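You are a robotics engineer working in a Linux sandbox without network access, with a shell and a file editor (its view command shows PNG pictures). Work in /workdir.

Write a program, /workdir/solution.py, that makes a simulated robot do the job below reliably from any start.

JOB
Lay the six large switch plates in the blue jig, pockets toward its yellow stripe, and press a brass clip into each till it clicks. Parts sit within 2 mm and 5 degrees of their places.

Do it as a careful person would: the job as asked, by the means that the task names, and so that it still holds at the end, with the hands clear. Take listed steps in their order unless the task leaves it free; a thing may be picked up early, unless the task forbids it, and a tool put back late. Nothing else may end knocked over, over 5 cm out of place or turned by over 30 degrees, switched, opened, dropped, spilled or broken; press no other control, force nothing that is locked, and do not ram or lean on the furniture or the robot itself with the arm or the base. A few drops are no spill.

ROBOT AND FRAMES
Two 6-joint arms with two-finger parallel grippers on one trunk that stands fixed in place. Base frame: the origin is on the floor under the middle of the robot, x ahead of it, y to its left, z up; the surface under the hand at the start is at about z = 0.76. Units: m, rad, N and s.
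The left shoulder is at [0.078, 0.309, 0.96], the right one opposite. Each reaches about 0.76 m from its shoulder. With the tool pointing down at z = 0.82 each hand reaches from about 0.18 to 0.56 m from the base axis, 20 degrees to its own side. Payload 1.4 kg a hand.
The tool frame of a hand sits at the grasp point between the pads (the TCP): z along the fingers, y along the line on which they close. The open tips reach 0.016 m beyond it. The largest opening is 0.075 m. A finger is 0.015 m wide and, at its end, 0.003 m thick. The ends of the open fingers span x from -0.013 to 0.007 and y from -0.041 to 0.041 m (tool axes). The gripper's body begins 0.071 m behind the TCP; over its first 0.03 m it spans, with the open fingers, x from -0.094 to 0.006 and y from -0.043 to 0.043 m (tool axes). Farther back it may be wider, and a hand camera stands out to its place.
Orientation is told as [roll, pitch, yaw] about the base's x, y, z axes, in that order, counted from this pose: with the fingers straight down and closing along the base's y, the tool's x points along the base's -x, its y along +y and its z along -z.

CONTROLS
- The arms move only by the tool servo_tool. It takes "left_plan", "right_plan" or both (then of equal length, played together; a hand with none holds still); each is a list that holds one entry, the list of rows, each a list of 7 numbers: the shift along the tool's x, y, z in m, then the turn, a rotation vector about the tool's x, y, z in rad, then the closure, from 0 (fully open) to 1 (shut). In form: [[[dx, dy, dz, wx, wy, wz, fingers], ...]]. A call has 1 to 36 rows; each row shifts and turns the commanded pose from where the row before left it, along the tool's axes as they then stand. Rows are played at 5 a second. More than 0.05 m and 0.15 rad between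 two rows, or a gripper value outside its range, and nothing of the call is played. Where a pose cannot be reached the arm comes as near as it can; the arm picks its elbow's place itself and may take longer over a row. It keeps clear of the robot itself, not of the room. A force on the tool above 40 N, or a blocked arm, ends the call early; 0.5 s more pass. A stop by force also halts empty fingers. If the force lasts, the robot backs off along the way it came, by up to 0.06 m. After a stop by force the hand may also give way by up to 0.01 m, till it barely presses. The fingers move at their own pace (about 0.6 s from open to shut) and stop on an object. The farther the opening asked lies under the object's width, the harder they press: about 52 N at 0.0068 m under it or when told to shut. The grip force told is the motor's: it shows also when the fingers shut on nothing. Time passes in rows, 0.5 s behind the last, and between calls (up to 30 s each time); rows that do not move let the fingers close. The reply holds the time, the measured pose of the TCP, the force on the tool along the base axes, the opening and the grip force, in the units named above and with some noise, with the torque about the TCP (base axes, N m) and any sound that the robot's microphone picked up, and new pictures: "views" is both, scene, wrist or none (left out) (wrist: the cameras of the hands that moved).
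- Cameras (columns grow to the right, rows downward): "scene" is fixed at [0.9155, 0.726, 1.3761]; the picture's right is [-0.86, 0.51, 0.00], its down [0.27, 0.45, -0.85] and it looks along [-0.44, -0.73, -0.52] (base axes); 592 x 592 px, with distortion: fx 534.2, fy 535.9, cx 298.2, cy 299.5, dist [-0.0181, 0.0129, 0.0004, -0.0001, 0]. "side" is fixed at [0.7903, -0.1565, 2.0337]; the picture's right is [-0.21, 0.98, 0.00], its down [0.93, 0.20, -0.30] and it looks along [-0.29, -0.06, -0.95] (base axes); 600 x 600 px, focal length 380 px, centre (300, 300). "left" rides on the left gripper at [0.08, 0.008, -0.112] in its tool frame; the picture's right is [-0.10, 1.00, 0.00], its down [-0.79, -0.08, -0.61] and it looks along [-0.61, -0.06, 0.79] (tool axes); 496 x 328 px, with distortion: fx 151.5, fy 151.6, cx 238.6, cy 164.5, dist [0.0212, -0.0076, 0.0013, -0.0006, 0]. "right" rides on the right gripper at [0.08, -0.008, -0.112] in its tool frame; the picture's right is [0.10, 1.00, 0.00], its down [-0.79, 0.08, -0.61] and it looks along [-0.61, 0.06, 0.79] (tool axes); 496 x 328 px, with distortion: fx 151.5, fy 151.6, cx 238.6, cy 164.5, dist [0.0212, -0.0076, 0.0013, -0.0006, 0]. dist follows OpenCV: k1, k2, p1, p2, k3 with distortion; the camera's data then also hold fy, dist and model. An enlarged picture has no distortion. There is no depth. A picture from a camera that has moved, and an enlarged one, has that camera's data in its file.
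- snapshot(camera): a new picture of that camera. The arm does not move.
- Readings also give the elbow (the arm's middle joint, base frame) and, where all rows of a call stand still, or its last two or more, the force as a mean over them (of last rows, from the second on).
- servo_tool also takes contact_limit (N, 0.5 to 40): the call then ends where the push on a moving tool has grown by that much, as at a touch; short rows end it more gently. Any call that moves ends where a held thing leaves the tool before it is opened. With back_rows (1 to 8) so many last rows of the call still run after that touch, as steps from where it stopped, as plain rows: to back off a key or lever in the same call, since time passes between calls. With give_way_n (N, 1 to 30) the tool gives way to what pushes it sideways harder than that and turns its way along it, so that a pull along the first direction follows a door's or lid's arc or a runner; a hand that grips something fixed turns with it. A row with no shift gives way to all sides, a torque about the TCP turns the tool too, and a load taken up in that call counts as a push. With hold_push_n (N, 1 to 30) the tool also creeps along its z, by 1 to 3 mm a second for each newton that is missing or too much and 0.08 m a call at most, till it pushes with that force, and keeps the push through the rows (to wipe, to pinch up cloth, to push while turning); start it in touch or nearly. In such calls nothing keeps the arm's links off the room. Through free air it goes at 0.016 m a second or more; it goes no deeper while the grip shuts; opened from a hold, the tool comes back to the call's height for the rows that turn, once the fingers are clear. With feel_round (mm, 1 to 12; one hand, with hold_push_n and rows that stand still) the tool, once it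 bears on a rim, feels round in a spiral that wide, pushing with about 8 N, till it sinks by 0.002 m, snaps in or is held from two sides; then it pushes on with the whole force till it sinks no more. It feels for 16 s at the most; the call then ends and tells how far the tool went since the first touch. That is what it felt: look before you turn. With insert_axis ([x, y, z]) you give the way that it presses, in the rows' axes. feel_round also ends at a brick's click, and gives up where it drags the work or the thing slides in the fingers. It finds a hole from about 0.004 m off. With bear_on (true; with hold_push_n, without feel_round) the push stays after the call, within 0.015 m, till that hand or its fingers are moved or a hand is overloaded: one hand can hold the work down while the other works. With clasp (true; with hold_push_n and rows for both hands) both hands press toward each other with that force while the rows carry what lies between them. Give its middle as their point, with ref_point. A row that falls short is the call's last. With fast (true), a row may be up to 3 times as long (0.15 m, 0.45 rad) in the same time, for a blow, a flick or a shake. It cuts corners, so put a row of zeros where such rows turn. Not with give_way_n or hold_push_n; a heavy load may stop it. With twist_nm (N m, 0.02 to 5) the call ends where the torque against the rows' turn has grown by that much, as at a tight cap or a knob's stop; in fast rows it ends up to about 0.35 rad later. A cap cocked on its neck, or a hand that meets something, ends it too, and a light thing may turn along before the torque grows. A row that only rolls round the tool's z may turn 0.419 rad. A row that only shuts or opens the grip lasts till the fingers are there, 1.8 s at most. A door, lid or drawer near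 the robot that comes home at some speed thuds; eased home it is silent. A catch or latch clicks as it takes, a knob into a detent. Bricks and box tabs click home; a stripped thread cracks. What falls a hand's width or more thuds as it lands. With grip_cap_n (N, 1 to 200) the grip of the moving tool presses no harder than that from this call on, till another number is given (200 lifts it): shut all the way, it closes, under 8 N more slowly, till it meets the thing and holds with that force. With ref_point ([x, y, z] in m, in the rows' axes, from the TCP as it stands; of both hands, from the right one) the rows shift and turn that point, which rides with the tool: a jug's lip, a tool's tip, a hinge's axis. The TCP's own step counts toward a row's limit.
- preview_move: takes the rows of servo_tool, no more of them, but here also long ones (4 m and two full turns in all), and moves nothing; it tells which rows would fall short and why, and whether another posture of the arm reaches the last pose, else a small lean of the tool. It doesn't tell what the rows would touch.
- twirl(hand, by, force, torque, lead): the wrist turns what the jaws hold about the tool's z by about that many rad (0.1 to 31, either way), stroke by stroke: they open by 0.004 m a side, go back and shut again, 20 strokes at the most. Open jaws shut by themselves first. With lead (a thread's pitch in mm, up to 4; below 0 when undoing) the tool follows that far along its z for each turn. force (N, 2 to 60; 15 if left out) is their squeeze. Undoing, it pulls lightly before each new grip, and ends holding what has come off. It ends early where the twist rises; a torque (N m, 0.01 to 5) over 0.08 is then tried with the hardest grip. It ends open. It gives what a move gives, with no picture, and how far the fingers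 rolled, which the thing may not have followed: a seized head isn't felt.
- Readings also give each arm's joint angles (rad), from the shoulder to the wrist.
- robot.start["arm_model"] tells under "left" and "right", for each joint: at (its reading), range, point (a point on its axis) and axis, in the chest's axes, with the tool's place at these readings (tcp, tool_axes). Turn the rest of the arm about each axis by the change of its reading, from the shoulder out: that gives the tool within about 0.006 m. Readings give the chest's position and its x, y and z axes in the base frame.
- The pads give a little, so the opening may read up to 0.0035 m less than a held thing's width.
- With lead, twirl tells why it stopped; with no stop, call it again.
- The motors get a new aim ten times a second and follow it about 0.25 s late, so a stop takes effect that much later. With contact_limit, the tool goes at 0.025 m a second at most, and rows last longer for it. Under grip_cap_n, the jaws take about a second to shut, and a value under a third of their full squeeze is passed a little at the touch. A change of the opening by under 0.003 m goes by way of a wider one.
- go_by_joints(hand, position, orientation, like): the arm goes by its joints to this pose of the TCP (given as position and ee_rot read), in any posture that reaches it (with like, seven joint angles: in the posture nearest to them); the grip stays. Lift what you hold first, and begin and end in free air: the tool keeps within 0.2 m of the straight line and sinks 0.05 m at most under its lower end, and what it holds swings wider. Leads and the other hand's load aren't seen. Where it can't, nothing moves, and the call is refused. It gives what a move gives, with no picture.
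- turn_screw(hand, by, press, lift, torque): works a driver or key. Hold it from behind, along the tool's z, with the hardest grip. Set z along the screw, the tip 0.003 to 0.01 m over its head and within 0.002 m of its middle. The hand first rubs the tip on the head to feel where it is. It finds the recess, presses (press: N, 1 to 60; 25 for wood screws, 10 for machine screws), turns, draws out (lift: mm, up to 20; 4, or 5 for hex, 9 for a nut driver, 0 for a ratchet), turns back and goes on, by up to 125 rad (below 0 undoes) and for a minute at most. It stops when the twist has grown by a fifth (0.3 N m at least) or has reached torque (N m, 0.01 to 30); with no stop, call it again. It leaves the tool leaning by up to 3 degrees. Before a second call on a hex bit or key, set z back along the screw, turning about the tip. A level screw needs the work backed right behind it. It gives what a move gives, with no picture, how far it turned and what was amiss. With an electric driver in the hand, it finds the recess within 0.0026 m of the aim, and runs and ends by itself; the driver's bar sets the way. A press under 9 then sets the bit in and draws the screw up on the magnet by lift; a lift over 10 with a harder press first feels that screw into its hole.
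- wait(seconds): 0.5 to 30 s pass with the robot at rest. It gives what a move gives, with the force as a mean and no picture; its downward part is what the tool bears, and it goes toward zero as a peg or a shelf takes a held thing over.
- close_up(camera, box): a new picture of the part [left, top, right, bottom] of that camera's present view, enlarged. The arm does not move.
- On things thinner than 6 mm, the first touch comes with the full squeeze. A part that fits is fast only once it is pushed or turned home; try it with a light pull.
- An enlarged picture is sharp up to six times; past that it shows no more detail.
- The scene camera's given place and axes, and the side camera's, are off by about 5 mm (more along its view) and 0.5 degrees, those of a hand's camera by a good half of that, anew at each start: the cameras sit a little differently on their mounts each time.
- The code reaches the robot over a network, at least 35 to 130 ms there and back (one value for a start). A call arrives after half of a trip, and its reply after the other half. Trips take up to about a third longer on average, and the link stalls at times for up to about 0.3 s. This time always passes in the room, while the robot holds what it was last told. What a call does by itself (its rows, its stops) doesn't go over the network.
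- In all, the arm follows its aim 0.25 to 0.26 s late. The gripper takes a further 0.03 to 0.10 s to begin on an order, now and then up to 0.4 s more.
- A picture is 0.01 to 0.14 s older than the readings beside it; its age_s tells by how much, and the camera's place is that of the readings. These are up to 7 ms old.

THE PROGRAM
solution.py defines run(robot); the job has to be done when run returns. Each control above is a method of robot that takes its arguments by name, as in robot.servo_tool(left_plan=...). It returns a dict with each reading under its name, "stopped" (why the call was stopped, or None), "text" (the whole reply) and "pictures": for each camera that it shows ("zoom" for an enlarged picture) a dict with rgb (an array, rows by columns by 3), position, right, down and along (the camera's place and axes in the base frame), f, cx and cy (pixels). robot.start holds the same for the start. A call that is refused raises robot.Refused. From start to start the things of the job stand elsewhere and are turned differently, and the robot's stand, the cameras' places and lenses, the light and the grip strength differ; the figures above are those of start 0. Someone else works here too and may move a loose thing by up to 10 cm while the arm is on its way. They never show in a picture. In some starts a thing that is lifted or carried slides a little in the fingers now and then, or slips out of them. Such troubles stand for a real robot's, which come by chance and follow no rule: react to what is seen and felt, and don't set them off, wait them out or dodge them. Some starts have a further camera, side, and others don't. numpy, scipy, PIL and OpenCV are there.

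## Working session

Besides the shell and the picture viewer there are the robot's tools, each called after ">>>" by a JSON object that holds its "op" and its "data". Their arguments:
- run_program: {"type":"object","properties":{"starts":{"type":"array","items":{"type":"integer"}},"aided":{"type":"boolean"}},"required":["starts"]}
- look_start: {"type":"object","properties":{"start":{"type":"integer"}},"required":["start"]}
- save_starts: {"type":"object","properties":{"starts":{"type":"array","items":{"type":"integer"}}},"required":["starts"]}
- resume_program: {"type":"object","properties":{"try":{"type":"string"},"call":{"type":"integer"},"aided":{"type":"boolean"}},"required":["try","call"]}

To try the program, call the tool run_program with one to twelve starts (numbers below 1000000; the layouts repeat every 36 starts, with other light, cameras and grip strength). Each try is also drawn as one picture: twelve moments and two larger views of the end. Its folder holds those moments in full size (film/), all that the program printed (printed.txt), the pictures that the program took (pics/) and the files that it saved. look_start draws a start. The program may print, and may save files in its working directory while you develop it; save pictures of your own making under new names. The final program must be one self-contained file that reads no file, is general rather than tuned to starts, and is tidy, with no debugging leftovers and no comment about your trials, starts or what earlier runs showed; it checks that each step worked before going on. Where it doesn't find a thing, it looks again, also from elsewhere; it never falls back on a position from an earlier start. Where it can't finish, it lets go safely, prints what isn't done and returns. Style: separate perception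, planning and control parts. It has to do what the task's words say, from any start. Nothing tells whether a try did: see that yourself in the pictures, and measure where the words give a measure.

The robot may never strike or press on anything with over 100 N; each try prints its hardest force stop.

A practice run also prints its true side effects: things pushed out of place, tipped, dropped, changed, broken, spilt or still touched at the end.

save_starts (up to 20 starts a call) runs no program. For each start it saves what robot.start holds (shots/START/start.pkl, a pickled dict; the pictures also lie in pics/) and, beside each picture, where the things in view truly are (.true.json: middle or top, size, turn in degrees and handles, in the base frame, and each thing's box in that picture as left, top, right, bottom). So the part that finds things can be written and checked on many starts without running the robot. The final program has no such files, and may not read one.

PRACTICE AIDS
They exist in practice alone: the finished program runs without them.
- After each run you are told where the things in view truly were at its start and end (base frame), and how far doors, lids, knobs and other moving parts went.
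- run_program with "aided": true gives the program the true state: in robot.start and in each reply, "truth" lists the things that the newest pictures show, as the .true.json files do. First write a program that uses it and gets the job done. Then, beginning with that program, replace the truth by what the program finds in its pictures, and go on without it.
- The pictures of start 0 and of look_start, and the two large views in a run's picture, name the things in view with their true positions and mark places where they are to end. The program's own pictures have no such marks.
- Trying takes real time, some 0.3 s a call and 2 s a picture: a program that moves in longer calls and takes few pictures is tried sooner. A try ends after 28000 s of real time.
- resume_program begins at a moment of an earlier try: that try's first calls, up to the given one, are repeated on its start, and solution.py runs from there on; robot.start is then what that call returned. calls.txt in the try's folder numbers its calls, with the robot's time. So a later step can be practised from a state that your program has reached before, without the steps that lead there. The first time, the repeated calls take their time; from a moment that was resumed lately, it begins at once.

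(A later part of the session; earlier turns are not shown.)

View /workdir/runs/032_start333/film.png

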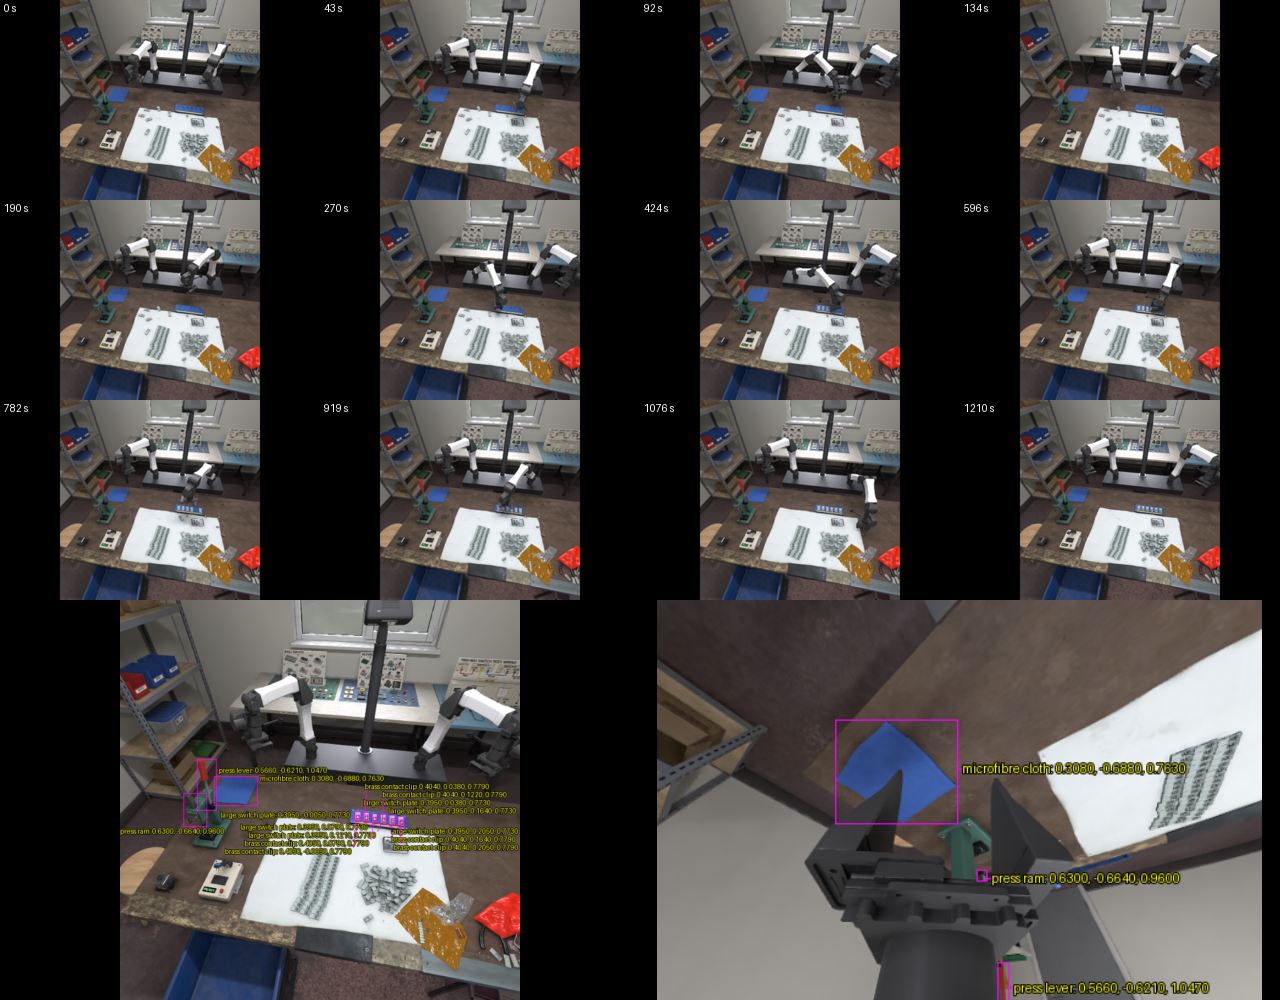

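>>> {"op": "run_program", "data": {"starts": [336,337,338,339,340,341,342,343,344,345,346,347]}}

```text
start 336: the program ran to its end; ended at 949 s after 451 calls; force stops 0; side effects: none; picture: runs/033_start336/film.png
truly, at the start (base frame, m): large switch plate middle [0.496, -0.047, 0.765], turned 147.0 degrees; large switch plate middle [0.437, -0.261, 0.765], turned -19.0 degrees; large switch plate middle [0.448, -0.119, 0.765], turned 156.0 degrees; large switch plate middle [0.648, -0.288, 0.765], turned 6.0 degrees; large switch plate middle [0.563, -0.134, 0.765], turned 88.0 degrees; large switch plate middle [0.554, -0.306, 0.765], turned 2.0 degrees; brass contact clip middle [0.523, 0.323, 0.766], turned 175.0 degrees; brass contact clip middle [0.411, 0.327, 0.766], turned 115.0 degrees; brass contact clip middle [0.447, 0.442, 0.766], turned 159.0 degrees; brass contact clip middle [0.455, 0.102, 0.766], turned -94.0 degrees; brass contact clip middle [0.678, 0.269, 0.766], turned 5.0 degrees; brass contact clip middle [0.442, 0.21, 0.766], turned -168.0 degrees; contact clip middle [0.513, 0.12, 0.765], turned -134.0 degrees; contact clip middle [0.51, 0.092, 0.765], turned 129.0 degrees; contact clip middle [0.516, 0.104, 0.765], turned 108.0 degrees; contact clip middle [0.522, 0.136, 0.765], turned -161.0 degrees
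truly, at the end (base frame, m): large switch plate middle [0.395, -0.013, 0.773], turned 0.0 degrees; large switch plate middle [0.395, -0.055, 0.773], turned 0.0 degrees; large switch plate middle [0.395, 0.155, 0.773], turned 0.0 degrees; large switch plate middle [0.395, 0.113, 0.773], turned 0.0 degrees; large switch plate middle [0.395, 0.071, 0.773], turned 0.0 degrees; large switch plate middle [0.395, 0.029, 0.773], turned 0.0 degrees; brass contact clip middle [0.405, -0.055, 0.779], turned 180.0 degrees; brass contact clip middle [0.404, 0.155, 0.779], turned 0.0 degrees; brass contact clip middle [0.405, 0.113, 0.779], turned 180.0 degrees; brass contact clip middle [0.405, -0.013, 0.779], turned -180.0 degrees; brass contact clip middle [0.405, 0.029, 0.779], turned 180.0 degrees; brass contact clip middle [0.405, 0.071, 0.779], turned 180.0 degrees; press lever middle [0.566, -0.671, 1.047], turned to -0.0 degrees (shut 0.0, open 95.0); microfibre cloth middle [0.307, -0.738, 0.763]; press ram middle [0.63, -0.714, 0.96], slid to -0.0 (shut 0.0, open 0.062)
truly, parts that move: press lever turns from 0 (shut) to 95 (open) degrees: -0 at the start, -0 to -0 on the way, -0 at the end; press ram slides from 0 (shut) to 62 (open) mm: -0 at the start, -0 to -0 on the way, -0 at the end; probe arm turns from -48 (shut) to 0 (open) degrees: -48 at the start, -48 to -48 on the way, -48 at the end
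All six plates are in the jig with their clips clicked in.

start 337: the program ran to its end; ended at 1144 s after 510 calls; force stops 0; side effects: none; picture: runs/033_start337/film.png
truly, at the start (base frame, m): large switch plate middle [0.509, -0.133, 0.765], turned 57.0 degrees; large switch plate middle [0.479, -0.223, 0.765], turned 22.0 degrees; large switch plate middle [0.557, -0.239, 0.765], turned -164.0 degrees; large switch plate middle [0.691, -0.361, 0.765], turned 52.0 degrees; large switch plate middle [0.643, -0.076, 0.765], turned 160.0 degrees; large switch plate middle [0.533, -0.392, 0.765], turned -38.0 degrees; brass contact clip middle [0.566, 0.471, 0.766], turned -157.0 degrees; brass contact clip middle [0.597, 0.217, 0.766], turned 83.0 degrees; brass contact clip middle [0.556, 0.328, 0.766], turned 10.0 degrees; brass contact clip middle [0.656, 0.265, 0.766], turned 142.0 degrees; brass contact clip middle [0.537, 0.225, 0.766], turned -31.0 degrees; brass contact clip middle [0.501, 0.278, 0.766], turned -20.0 degrees; microfibre cloth middle [0.358, -0.738, 0.763]; press lever middle [0.616, -0.67, 1.047], turned to -0.0 degrees (shut 0.0, open 95.0)
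truly, at the end (base frame, m): large switch plate middle [0.445, -0.013, 0.773], turned 0.0 degrees; large switch plate middle [0.445, -0.055, 0.773], turned 0.0 degrees; large switch plate middle [0.445, 0.071, 0.773], turned 0.0 degrees; large switch plate middle [0.445, 0.113, 0.773], turned 0.0 degrees; large switch plate middle [0.445, 0.156, 0.773], turned 0.0 degrees; large switch plate middle [0.445, 0.03, 0.773], turned 0.0 degrees; brass contact clip middle [0.455, -0.055, 0.779], turned 179.0 degrees; brass contact clip middle [0.455, -0.013, 0.779], turned 0.0 degrees; brass contact clip middle [0.454, 0.113, 0.779], turned -1.0 degrees; brass contact clip middle [0.455, 0.071, 0.779], turned 180.0 degrees; brass contact clip middle [0.454, 0.03, 0.779], turned 0.0 degrees; brass contact clip middle [0.454, 0.156, 0.779], turned 0.0 degrees; microfibre cloth middle [0.358, -0.738, 0.763]; press lever middle [0.616, -0.67, 1.047], turned to -0.0 degrees (shut 0.0, open 95.0)
truly, parts that move: press lever turns from 0 (shut) to 95 (open) degrees: -0 at the start, -0 to -0 on the way, -0 at the end; press ram slides from 0 (shut) to 62 (open) mm: -0 at the start, -0 to -0 on the way, -0 at the end; probe arm turns from -48 (shut) to 0 (open) degrees: -48 at the start, -48 to -48 on the way, -48 at the end
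Setback: the fingers did not close on the plate.
Setback: a plate is no longer where it was.
All six plates are in the jig with their clips clicked in.

start 338: the program ran to its end; ended at 949 s after 447 calls; force stops 0; side effects: none; picture: runs/033_start338/film.png
truly, at the start (base frame, m): large switch plate middle [0.506, -0.2, 0.765], turned 73.0 degrees; large switch plate middle [0.441, -0.377, 0.765], turned 11.0 degrees; large switch plate middle [0.556, -0.44, 0.765], turned -144.0 degrees; large switch plate middle [0.511, -0.514, 0.765], turned 127.0 degrees; large switch plate middle [0.504, -0.286, 0.765], turned 166.0 degrees; large switch plate middle [0.616, -0.53, 0.765], turned -117.0 degrees; brass contact clip middle [0.504, 0.107, 0.766], turned -36.0 degrees; brass contact clip middle [0.351, 0.275, 0.766], turned 140.0 degrees; brass contact clip middle [0.53, 0.149, 0.766], turned -72.0 degrees; brass contact clip middle [0.482, -0.124, 0.766], turned -34.0 degrees; brass contact clip middle [0.454, -0.047, 0.766], turned 99.0 degrees; brass contact clip middle [0.575, 0.277, 0.766], turned 144.0 degrees; contact clip middle [0.51, -0.058, 0.765], turned 129.0 degrees; contact clip middle [0.527, -0.06, 0.765], turned 106.0 degrees; contact clip middle [0.516, -0.046, 0.765], turned 108.0 degrees; contact clip middle [0.513, -0.03, 0.765], turned -134.0 degrees
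truly, at the end (base frame, m): large switch plate middle [0.395, 0.005, 0.773], turned 0.0 degrees; large switch plate middle [0.395, -0.205, 0.773], turned 0.0 degrees; large switch plate middle [0.395, -0.121, 0.773], turned 0.0 degrees; large switch plate middle [0.395, -0.163, 0.773], turned 0.0 degrees; large switch plate middle [0.395, -0.037, 0.773], turned 0.0 degrees; large switch plate middle [0.395, -0.079, 0.773], turned 0.0 degrees; brass contact clip middle [0.405, -0.037, 0.779], turned 0.0 degrees; brass contact clip middle [0.404, 0.005, 0.779], turned -180.0 degrees; brass contact clip middle [0.405, -0.121, 0.779], turned 180.0 degrees; brass contact clip middle [0.404, -0.205, 0.779], turned 0.0 degrees; brass contact clip middle [0.404, -0.163, 0.779], turned 0.0 degrees; brass contact clip middle [0.405, -0.079, 0.779], turned 180.0 degrees
All six plates are in the jig with their clips clicked in.

start 339: the program ran to its end; ended at 1018 s after 485 calls; force stops 0; side effects: none; picture: runs/033_start339/film.png
truly, at the start (base frame, m): large switch plate middle [0.548, -0.396, 0.765], turned 5.0 degrees; large switch plate middle [0.492, -0.263, 0.765], turned 23.0 degrees; large switch plate middle [0.572, -0.152, 0.765], turned 43.0 degrees; large switch plate middle [0.584, -0.049, 0.765], turned 96.0 degrees; large switch plate middle [0.57, -0.245, 0.765], turned -141.0 degrees; large switch plate middle [0.587, -0.334, 0.765], turned -104.0 degrees; brass contact clip middle [0.502, 0.309, 0.766], turned -2.0 degrees; brass contact clip middle [0.562, 0.037, 0.766], turned -76.0 degrees; brass contact clip middle [0.554, 0.376, 0.766], turned -96.0 degrees; brass contact clip middle [0.531, 0.235, 0.766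], turned 140.0 degrees; brass contact clip middle [0.509, 0.024, 0.766], turned 41.0 degrees; brass contact clip middle [0.505, 0.105, 0.766], turned 173.0 degrees; contact clip middle [0.563, 0.12, 0.765], turned -134.0 degrees; contact clip middle [0.56, 0.092, 0.765], turned 129.0 degrees; contact clip middle [0.565, 0.104, 0.765], turned 108.0 degrees; contact clip middle [0.572, 0.136, 0.765], turned -161.0 degrees
truly, at the end (base frame, m): large switch plate middle [0.445, -0.055, 0.773], turned 0.0 degrees; large switch plate middle [0.445, 0.113, 0.773], turned 0.0 degrees; large switch plate middle [0.445, 0.071, 0.773], turned 0.0 degrees; large switch plate middle [0.445, 0.156, 0.773], turned 0.0 degrees; large switch plate middle [0.445, -0.013, 0.773], turned 0.0 degrees; large switch plate middle [0.445, 0.029, 0.773], turned 0.0 degrees; brass contact clip middle [0.454, 0.156, 0.779], turned 0.0 degrees; brass contact clip middle [0.454, 0.071, 0.779], turned -180.0 degrees; brass contact clip middle [0.454, 0.113, 0.779], turned 0.0 degrees; brass contact clip middle [0.455, 0.029, 0.779], turned -180.0 degrees; brass contact clip middle [0.455, -0.055, 0.779], turned 1.0 degrees; brass contact clip middle [0.455, -0.013, 0.779], turned -180.0 degrees; microfibre cloth middle [0.358, -0.738, 0.763]; press lever middle [0.616, -0.67, 1.047], turned to -0.0 degrees (shut 0.0, open 95.0)
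truly, parts that move: press lever turns from 0 (shut) to 95 (open) degrees: -0 at the start, -0 to -0 on the way, -0 at the end; press ram slides from 0 (shut) to 62 (open) mm: -0 at the start, -0 to -0 on the way, -0 at the end; probe arm turns from -48 (shut) to 0 (open) degrees: -48 at the start, -48 to -48 on the way, -48 at the end
All six plates are in the jig with their clips clicked in.

start 340: the program ran to its end; ended at 1041 s after 478 calls; force stops 0; side effects: none; picture: runs/033_start340/film.png
truly, at the start (base frame, m): large switch plate middle [0.48, -0.156, 0.765], turned -165.0 degrees; large switch plate middle [0.433, -0.275, 0.765], turned -8.0 degrees; large switch plate middle [0.665, -0.341, 0.765], turned 128.0 degrees; large switch plate middle [0.562, -0.243, 0.765], turned 87.0 degrees; large switch plate middle [0.558, -0.116, 0.765], turned 155.0 degrees; large switch plate middle [0.483, -0.378, 0.765], turned 89.0 degrees; brass contact clip middle [0.514, 0.245, 0.766], turned -62.0 degrees; brass contact clip middle [0.253, 0.073, 0.766], turned 144.0 degrees; brass contact clip middle [0.486, 0.413, 0.766], turned -143.0 degrees; brass contact clip middle [0.644, 0.259, 0.766], turned -124.0 degrees; brass contact clip middle [0.624, 0.3, 0.766], turned 153.0 degrees; brass contact clip middle [0.535, 0.306, 0.766], turned 80.0 degrees; microfibre cloth middle [0.307, -0.788, 0.763]; press lever middle [0.566, -0.721, 1.047], turned to -0.0 degrees (shut 0.0, open 95.0)
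truly, at the end (base frame, m): large switch plate middle [0.395, -0.021, 0.773], turned 0.0 degrees; large switch plate middle [0.395, -0.105, 0.773], turned 0.0 degrees; large switch plate middle [0.395, 0.021, 0.773], turned 0.0 degrees; large switch plate middle [0.395, 0.063, 0.773], turned 0.0 degrees; large switch plate middle [0.395, 0.105, 0.773], turned 0.0 degrees; large switch plate middle [0.395, -0.063, 0.773], turned 0.0 degrees; brass contact clip middle [0.404, 0.021, 0.779], turned 0.0 degrees; brass contact clip middle [0.404, -0.105, 0.779], turned -180.0 degrees; brass contact clip middle [0.404, 0.105, 0.779], turned -180.0 degrees; brass contact clip middle [0.405, -0.021, 0.779], turned -180.0 degrees; brass contact clip middle [0.405, -0.063, 0.779], turned -180.0 degrees; brass contact clip middle [0.404, 0.063, 0.779], turned 0.0 degrees; press lever middle [0.566, -0.721, 1.047], turned to -0.0 degrees (shut 0.0, open 95.0); microfibre cloth middle [0.307, -0.788, 0.763]
truly, parts that move: press lever turns from 0 (shut) to 95 (open) degrees: -0 at the start, -0 to -0 on the way, -0 at the end; press ram slides from 0 (shut) to 62 (open) mm: -0 at the start, -0 to -0 on the way, -0 at the end; probe arm turns from -48 (shut) to 0 (open) degrees: -48 at the start, -48 to -48 on the way, -48 at the end
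All six plates are in the jig with their clips clicked in.

start 341: the program ran to its end; ended at 950 s after 448 calls; force stops 0; side effects: none; picture: runs/033_start341/film.png
truly, at the start (base frame, m): large switch plate middle [0.496, -0.064, 0.765], turned 56.0 degrees; large switch plate middle [0.433, -0.22, 0.765], turned 9.0 degrees; large switch plate middle [0.576, -0.055, 0.765], turned 162.0 degrees; large switch plate middle [0.551, -0.308, 0.765], turned 178.0 degrees; large switch plate middle [0.474, -0.135, 0.765], turned -16.0 degrees; large switch plate middle [0.587, -0.379, 0.765], turned -42.0 degrees; brass contact clip middle [0.467, -0.004, 0.766], turned 132.0 degrees; brass contact clip middle [0.324, 0.232, 0.766], turned 16.0 degrees; brass contact clip middle [0.474, 0.244, 0.766], turned -57.0 degrees; brass contact clip middle [0.608, 0.323, 0.766], turned -79.0 degrees; brass contact clip middle [0.528, 0.256, 0.766], turned 5.0 degrees; brass contact clip middle [0.46, 0.359, 0.766], turned -10.0 degrees; contact clip middle [0.513, 0.12, 0.765], turned -134.0 degrees; contact clip middle [0.51, 0.092, 0.765], turned 129.0 degrees; contact clip middle [0.515, 0.104, 0.765], turned 108.0 degrees; contact clip middle [0.522, 0.136, 0.765], turned -161.0 degrees
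truly, at the end (base frame, m): large switch plate middle [0.395, 0.072, 0.773], turned 0.0 degrees; large switch plate middle [0.395, -0.055, 0.773], turned 0.0 degrees; large switch plate middle [0.395, 0.155, 0.773], turned 0.0 degrees; large switch plate middle [0.395, 0.03, 0.773], turned 0.0 degrees; large switch plate middle [0.395, -0.013, 0.773], turned 0.0 degrees; large switch plate middle [0.395, 0.113, 0.773], turned 0.0 degrees; brass contact clip middle [0.404, -0.055, 0.779], turned 0.0 degrees; brass contact clip middle [0.404, 0.072, 0.779], turned 0.0 degrees; brass contact clip middle [0.404, 0.113, 0.779], turned 0.0 degrees; brass contact clip middle [0.405, -0.013, 0.779], turned 180.0 degrees; brass contact clip middle [0.404, 0.03, 0.779], turned 180.0 degrees; brass contact clip middle [0.404, 0.155, 0.779], turned 0.0 degrees; microfibre cloth middle [0.308, -0.738, 0.763]; press lever middle [0.566, -0.671, 1.047], turned to -0.0 degrees (shut 0.0, open 95.0); press ram middle [0.63, -0.714, 0.96], slid to -0.0 (shut 0.0, open 0.062)
truly, parts that move: press lever turns from 0 (shut) to 95 (open) degrees: -0 at the start, -0 to -0 on the way, -0 at the end; press ram slides from 0 (shut) to 62 (open) mm: -0 at the start, -0 to -0 on the way, -0 at the end; probe arm turns from -48 (shut) to 0 (open) degrees: -48 at the start, -48 to -48 on the way, -48 at the end
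All six plates are in the jig with their clips clicked in.

start 342: the program ran to its end; ended at 1107 s after 511 calls; force stops 0; side effects: none; picture: runs/033_start342/film.png
truly, at the start (base frame, m): large switch plate middle [0.593, -0.131, 0.765], turned 102.0 degrees; large switch plate middle [0.439, -0.389, 0.765], turned -6.0 degrees; large switch plate middle [0.541, -0.299, 0.765], turned 87.0 degrees; large switch plate middle [0.459, -0.286, 0.765], turned 22.0 degrees; large switch plate middle [0.513, -0.196, 0.765], turned -87.0 degrees; large switch plate middle [0.451, -0.498, 0.765], turned 65.0 degrees; brass contact clip middle [0.44, 0.233, 0.766], turned 79.0 degrees; brass contact clip middle [0.482, -0.125, 0.766], turned 11.0 degrees; brass contact clip middle [0.64, 0.214, 0.766], turned 11.0 degrees; brass contact clip middle [0.608, -0.206, 0.766], turned 126.0 degrees; brass contact clip middle [0.49, 0.085, 0.766], turned 62.0 degrees; brass contact clip middle [0.486, 0.197, 0.766], turned 84.0 degrees; steel clip dish middle [0.53, -0.025, 0.765], turned 94.0 degrees; assembled switch plate middle [0.639, -0.283, 0.762], turned 85.0 degrees; assembled switch plate middle [0.63, -0.32, 0.762], turned 85.0 degrees; moulded switch plate middle [0.653, -0.157, 0.762], turned -63.0 degrees
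truly, at the end (base frame, m): large switch plate middle [0.395, -0.205, 0.773], turned 0.0 degrees; large switch plate middle [0.395, -0.121, 0.773], turned 0.0 degrees; large switch plate middle [0.395, 0.005, 0.773], turned 0.0 degrees; large switch plate middle [0.395, -0.079, 0.773], turned 0.0 degrees; large switch plate middle [0.395, -0.037, 0.773], turned 0.0 degrees; large switch plate middle [0.395, -0.163, 0.773], turned 0.0 degrees; brass contact clip middle [0.405, 0.005, 0.779], turned 1.0 degrees; brass contact clip middle [0.404, -0.163, 0.779], turned -1.0 degrees; brass contact clip middle [0.405, -0.121, 0.779], turned 180.0 degrees; brass contact clip middle [0.405, -0.205, 0.779], turned 0.0 degrees; brass contact clip middle [0.405, -0.079, 0.779], turned 0.0 degrees; brass contact clip middle [0.404, -0.037, 0.779], turned -180.0 degrees
truly, parts that move: pliers handle turns from 0 (shut) to 17 (open) degrees: 0 at the start, 0 to 0 on the way, 0 at the end
Setback: the plate does not go into its seat.
All six plates are in the jig with their clips clicked in.

start 343: the program ran to its end; ended at 973 s after 450 calls; force stops 0; side effects: none; picture: runs/033_start343/film.png
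truly, at the start (base frame, m): large switch plate middle [0.574, -0.344, 0.765], turned -11.0 degrees; large switch plate middle [0.433, -0.213, 0.765], turned -4.0 degrees; large switch plate middle [0.491, -0.342, 0.765], turned -16.0 degrees; large switch plate middle [0.507, -0.227, 0.765], turned 122.0 degrees; large switch plate middle [0.544, -0.077, 0.765], turned -174.0 degrees; large switch plate middle [0.553, -0.51, 0.765], turned -76.0 degrees; brass contact clip middle [0.455, 0.256, 0.766], turned 52.0 degrees; brass contact clip middle [0.308, 0.25, 0.766], turned -48.0 degrees; brass contact clip middle [0.501, 0.285, 0.766], turned 60.0 degrees; brass contact clip middle [0.615, 0.19, 0.766], turned -175.0 degrees; brass contact clip middle [0.497, 0.211, 0.766], turned 90.0 degrees; brass contact clip middle [0.606, 0.225, 0.766], turned -71.0 degrees; fitted contact clip middle [0.625, -0.252, 0.763], turned 84.0 degrees; assembled switch plate middle [0.624, -0.258, 0.762], turned 84.0 degrees; fitted contact clip middle [0.631, -0.214, 0.763], turned 85.0 degrees; assembled switch plate middle [0.63, -0.22, 0.762], turned 85.0 degrees
truly, at the end (base frame, m): large switch plate middle [0.395, 0.063, 0.773], turned 0.0 degrees; large switch plate middle [0.395, -0.105, 0.773], turned 0.0 degrees; large switch plate middle [0.395, -0.063, 0.773], turned 0.0 degrees; large switch plate middle [0.395, -0.021, 0.773], turned 0.0 degrees; large switch plate middle [0.395, 0.021, 0.773], turned 0.0 degrees; large switch plate middle [0.395, 0.105, 0.773], turned 0.0 degrees; brass contact clip middle [0.405, 0.105, 0.779], turned 0.0 degrees; brass contact clip middle [0.404, 0.063, 0.779], turned 0.0 degrees; brass contact clip middle [0.405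, 0.021, 0.779], turned 0.0 degrees; brass contact clip middle [0.405, -0.063, 0.779], turned -180.0 degrees; brass contact clip middle [0.404, -0.021, 0.779], turned 0.0 degrees; brass contact clip middle [0.405, -0.105, 0.779], turned -180.0 degrees; press lever middle [0.566, -0.721, 1.047], turned to -0.0 degrees (shut 0.0, open 95.0); microfibre cloth middle [0.307, -0.788, 0.763]
truly, parts that move: press lever turns from 0 (shut) to 95 (open) degrees: -0 at the start, -0 to -0 on the way, -0 at the end; press ram slides from 0 (shut) to 62 (open) mm: -0 at the start, -0 to -0 on the way, -0 at the end; probe arm turns from -48 (shut) to 0 (open) degrees: -48 at the start, -48 to -48 on the way, -48 at the end
Setback: the plate is not under the hand.
Setback: a plate is no longer where it was.
All six plates are in the jig with their clips clicked in.

start 344: the program ran to its end; ended at 996 s after 475 calls; force stops 0; side effects: none; picture: runs/033_start344/film.png
truly, at the start (base frame, m): large switch plate middle [0.497, -0.235, 0.765], turned 8.0 degrees; large switch plate middle [0.435, -0.325, 0.765], turned 14.0 degrees; large switch plate middle [0.57, -0.351, 0.765], turned -177.0 degrees; large switch plate middle [0.459, -0.41, 0.765], turned 165.0 degrees; large switch plate middle [0.597, -0.515, 0.765], turned 140.0 degrees; large switch plate middle [0.558, -0.439, 0.765], turned -25.0 degrees; brass contact clip middle [0.309, 0.282, 0.766], turned 158.0 degrees; brass contact clip middle [0.445, 0.287, 0.766], turned 49.0 degrees; brass contact clip middle [0.466, 0.209, 0.766], turned -148.0 degrees; brass contact clip middle [0.507, 0.325, 0.766], turned 72.0 degrees; brass contact clip middle [0.44, 0.095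, 0.766], turned 3.0 degrees; brass contact clip middle [0.593, 0.114, 0.766], turned -162.0 degrees; steel clip dish middle [0.53, 0.025, 0.765], turned 94.0 degrees; moulded switch plate middle [0.649, 0.096, 0.762], turned -56.0 degrees; moulded switch plate middle [0.666, 0.083, 0.767], turned -96.0 degrees; moulded switch plate middle [0.664, 0.031, 0.767], turned -148.0 degrees
truly, at the end (base frame, m): large switch plate middle [0.395, -0.029, 0.773], turned 0.0 degrees; large switch plate middle [0.395, -0.113, 0.773], turned -1.0 degrees; large switch plate middle [0.395, -0.155, 0.773], turned 0.0 degrees; large switch plate middle [0.395, -0.07, 0.773], turned 0.0 degrees; large switch plate middle [0.395, 0.013, 0.773], turned 0.0 degrees; large switch plate middle [0.395, 0.055, 0.773], turned 0.0 degrees; brass contact clip middle [0.404, 0.013, 0.779], turned -180.0 degrees; brass contact clip middle [0.404, 0.055, 0.779], turned 0.0 degrees; brass contact clip middle [0.405, -0.029, 0.779], turned -180.0 degrees; brass contact clip middle [0.405, -0.07, 0.779], turned 0.0 degrees; brass contact clip middle [0.405, -0.113, 0.779], turned -1.0 degrees; brass contact clip middle [0.404, -0.155, 0.779], turned 0.0 degrees; press lever middle [0.566, -0.771, 1.047], turned to -0.0 degrees (shut 0.0, open 95.0); microfibre cloth middle [0.308, -0.838, 0.763]
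truly, parts that move: press lever turns from 0 (shut) to 95 (open) degrees: -0 at the start, -0 to -0 on the way, -0 at the end
All six plates are in the jig with their clips clicked in.

start 345: the program ran to its end; ended at 1139 s after 518 calls; force stops 0; side effects: none; picture: runs/033_start345/film.png
truly, at the start (base frame, m): large switch plate middle [0.541, -0.248, 0.765], turned -80.0 degrees; large switch plate middle [0.427, -0.231, 0.765], turned 41.0 degrees; large switch plate middle [0.597, -0.12, 0.765], turned -163.0 degrees; large switch plate middle [0.501, -0.082, 0.765], turned -113.0 degrees; large switch plate middle [0.481, -0.407, 0.765], turned -155.0 degrees; large switch plate middle [0.647, -0.333, 0.765], turned 84.0 degrees; brass contact clip middle [0.44, 0.26, 0.766], turned -17.0 degrees; brass contact clip middle [0.514, 0.239, 0.766], turned 93.0 degrees; brass contact clip middle [0.597, 0.264, 0.766], turned -46.0 degrees; brass contact clip middle [0.455, -0.002, 0.766], turned 21.0 degrees; brass contact clip middle [0.548, 0.251, 0.766], turned -77.0 degrees; brass contact clip middle [0.642, 0.347, 0.766], turned 22.0 degrees; press lever middle [0.566, -0.721, 1.047], turned to -0.0 degrees (shut 0.0, open 95.0); microfibre cloth middle [0.307, -0.788, 0.763]
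truly, at the end (base frame, m): large switch plate middle [0.395, 0.021, 0.773], turned 0.0 degrees; large switch plate middle [0.395, -0.105, 0.773], turned 0.0 degrees; large switch plate middle [0.395, 0.063, 0.773], turned 0.0 degrees; large switch plate middle [0.395, 0.105, 0.773], turned 0.0 degrees; large switch plate middle [0.395, -0.063, 0.773], turned 0.0 degrees; large switch plate middle [0.395, -0.021, 0.773], turned 0.0 degrees; brass contact clip middle [0.404, 0.105, 0.779], turned -1.0 degrees; brass contact clip middle [0.405, -0.021, 0.779], turned 0.0 degrees; brass contact clip middle [0.405, -0.063, 0.779], turned 0.0 degrees; brass contact clip middle [0.405, -0.105, 0.779], turned 0.0 degrees; brass contact clip middle [0.404, 0.063, 0.779], turned 180.0 degrees; brass contact clip middle [0.404, 0.021, 0.779], turned 0.0 degrees; press lever middle [0.566, -0.721, 1.047], turned to -0.0 degrees (shut 0.0, open 95.0); microfibre cloth middle [0.307, -0.788, 0.763]
truly, parts that move: press lever turns from 0 (shut) to 95 (open) degrees: -0 at the start, -0 to -0 on the way, -0 at the end; press ram slides from 0 (shut) to 62 (open) mm: -0 at the start, -0 to -0 on the way, -0 at the end; probe arm turns from -48 (shut) to 0 (open) degrees: -48 at the start, -48 to -48 on the way, -48 at the end
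Setback: the fingers did not close on the plate.
Setback: a plate is no longer where it was.
All six plates are in the jig with their clips clicked in.

start 346: the program ran to its end; ended at 939 s after 433 calls; force stops 0; side effects: none; picture: runs/033_start346/film.png
truly, at the start (base frame, m): large switch plate middle [0.446, -0.318, 0.765], turned -13.0 degrees; large switch plate middle [0.433, -0.373, 0.765], turned 11.0 degrees; large switch plate middle [0.522, -0.374, 0.765], turned -95.0 degrees; large switch plate middle [0.541, -0.294, 0.765], turned 58.0 degrees; large switch plate middle [0.663, -0.471, 0.765], turned -83.0 degrees; large switch plate middle [0.525, -0.208, 0.765], turned 93.0 degrees; brass contact clip middle [0.321, -0.225, 0.766], turned -95.0 degrees; brass contact clip middle [0.462, 0.154, 0.766], turned 125.0 degrees; brass contact clip middle [0.555, 0.168, 0.766], turned -121.0 degrees; brass contact clip middle [0.548, -0.144, 0.766], turned 92.0 degrees; brass contact clip middle [0.543, 0.245, 0.766], turned -93.0 degrees; brass contact clip middle [0.482, 0.09, 0.766], turned -153.0 degrees; assembled switch plate middle [0.624, -0.358, 0.762], turned 84.0 degrees; assembled switch plate middle [0.63, -0.32, 0.762], turned 85.0 degrees; assembled switch plate middle [0.641, -0.36, 0.762], turned 85.0 degrees; assembled switch plate middle [0.647, -0.322, 0.762], turned 85.0 degrees
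truly, at the end (base frame, m): large switch plate middle [0.395, -0.163, 0.773], turned 0.0 degrees; large switch plate middle [0.395, -0.205, 0.773], turned 0.0 degrees; large switch plate middle [0.395, -0.121, 0.773], turned 0.0 degrees; large switch plate middle [0.395, -0.079, 0.773], turned 0.0 degrees; large switch plate middle [0.395, 0.005, 0.773], turned 0.0 degrees; large switch plate middle [0.395, -0.037, 0.773], turned 0.0 degrees; brass contact clip middle [0.404, -0.205, 0.779], turned 180.0 degrees; brass contact clip middle [0.405, -0.037, 0.779], turned 180.0 degrees; brass contact clip middle [0.405, -0.121, 0.779], turned 180.0 degrees; brass contact clip middle [0.404, -0.163, 0.779], turned 180.0 degrees; brass contact clip middle [0.404, 0.005, 0.779], turned 180.0 degrees; brass contact clip middle [0.405, -0.079, 0.779], turned -180.0 degrees
All six plates are in the jig with their clips clicked in.

start 347: the program ran to its end; ended at 1059 s after 497 calls; force stops 0; side effects: none; picture: runs/033_start347/film.png
truly, at the start (base frame, m): large switch plate middle [0.524, -0.292, 0.765], turned 124.0 degrees; large switch plate middle [0.437, -0.148, 0.765], turned 20.0 degrees; large switch plate middle [0.558, -0.22, 0.765], turned 0.0 degrees; large switch plate middle [0.624, -0.372, 0.765], turned -161.0 degrees; large switch plate middle [0.542, -0.063, 0.765], turned -57.0 degrees; large switch plate middle [0.527, -0.377, 0.765], turned 24.0 degrees; brass contact clip middle [0.637, 0.336, 0.766], turned -169.0 degrees; brass contact clip middle [0.466, 0.401, 0.766], turned 80.0 degrees; brass contact clip middle [0.482, 0.254, 0.766], turned 68.0 degrees; brass contact clip middle [0.504, 0.034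, 0.766], turned -142.0 degrees; brass contact clip middle [0.595, -0.006, 0.766], turned 42.0 degrees; brass contact clip middle [0.596, 0.301, 0.766], turned -109.0 degrees; steel clip dish middle [0.53, 0.125, 0.765], turned 94.0 degrees; microfibre cloth middle [0.308, -0.738, 0.763]; press lever middle [0.566, -0.671, 1.047], turned to -0.0 degrees (shut 0.0, open 95.0); moulded switch plate middle [0.649, 0.196, 0.762], turned -56.0 degrees
truly, at the end (base frame, m): large switch plate middle [0.395, 0.156, 0.773], turned 0.0 degrees; large switch plate middle [0.395, -0.055, 0.773], turned 0.0 degrees; large switch plate middle [0.395, 0.072, 0.773], turned 0.0 degrees; large switch plate middle [0.395, -0.013, 0.773], turned 0.0 degrees; large switch plate middle [0.395, 0.114, 0.773], turned 0.0 degrees; large switch plate middle [0.395, 0.029, 0.773], turned 0.0 degrees; brass contact clip middle [0.405, -0.013, 0.779], turned -180.0 degrees; brass contact clip middle [0.404, 0.155, 0.779], turned 1.0 degrees; brass contact clip middle [0.404, 0.114, 0.779], turned 0.0 degrees; brass contact clip middle [0.404, 0.029, 0.779], turned 0.0 degrees; brass contact clip middle [0.405, -0.055, 0.779], turned 180.0 degrees; brass contact clip middle [0.404, 0.072, 0.779], turned 0.0 degrees; microfibre cloth middle [0.308, -0.738, 0.763]; press lever middle [0.566, -0.671, 1.047], turned to -0.0 degrees (shut 0.0, open 95.0)
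truly, parts that move: press lever turns from 0 (shut) to 95 (open) degrees: -0 at the start, -0 to -0 on the way, -0 at the end; press ram slides from 0 (shut) to 62 (open) mm: -0 at the start, -0 to -0 on the way, -0 at the end; probe arm turns from -48 (shut) to 0 (open) degrees: -48 at the start, -48 to -48 on the way, -48 at the end; pliers handle turns from 0 (shut) to 17 (open) degrees: 0 at the start, 0 to 0 on the way, 0 at the end
All six plates are in the jig with their clips clicked in.
```

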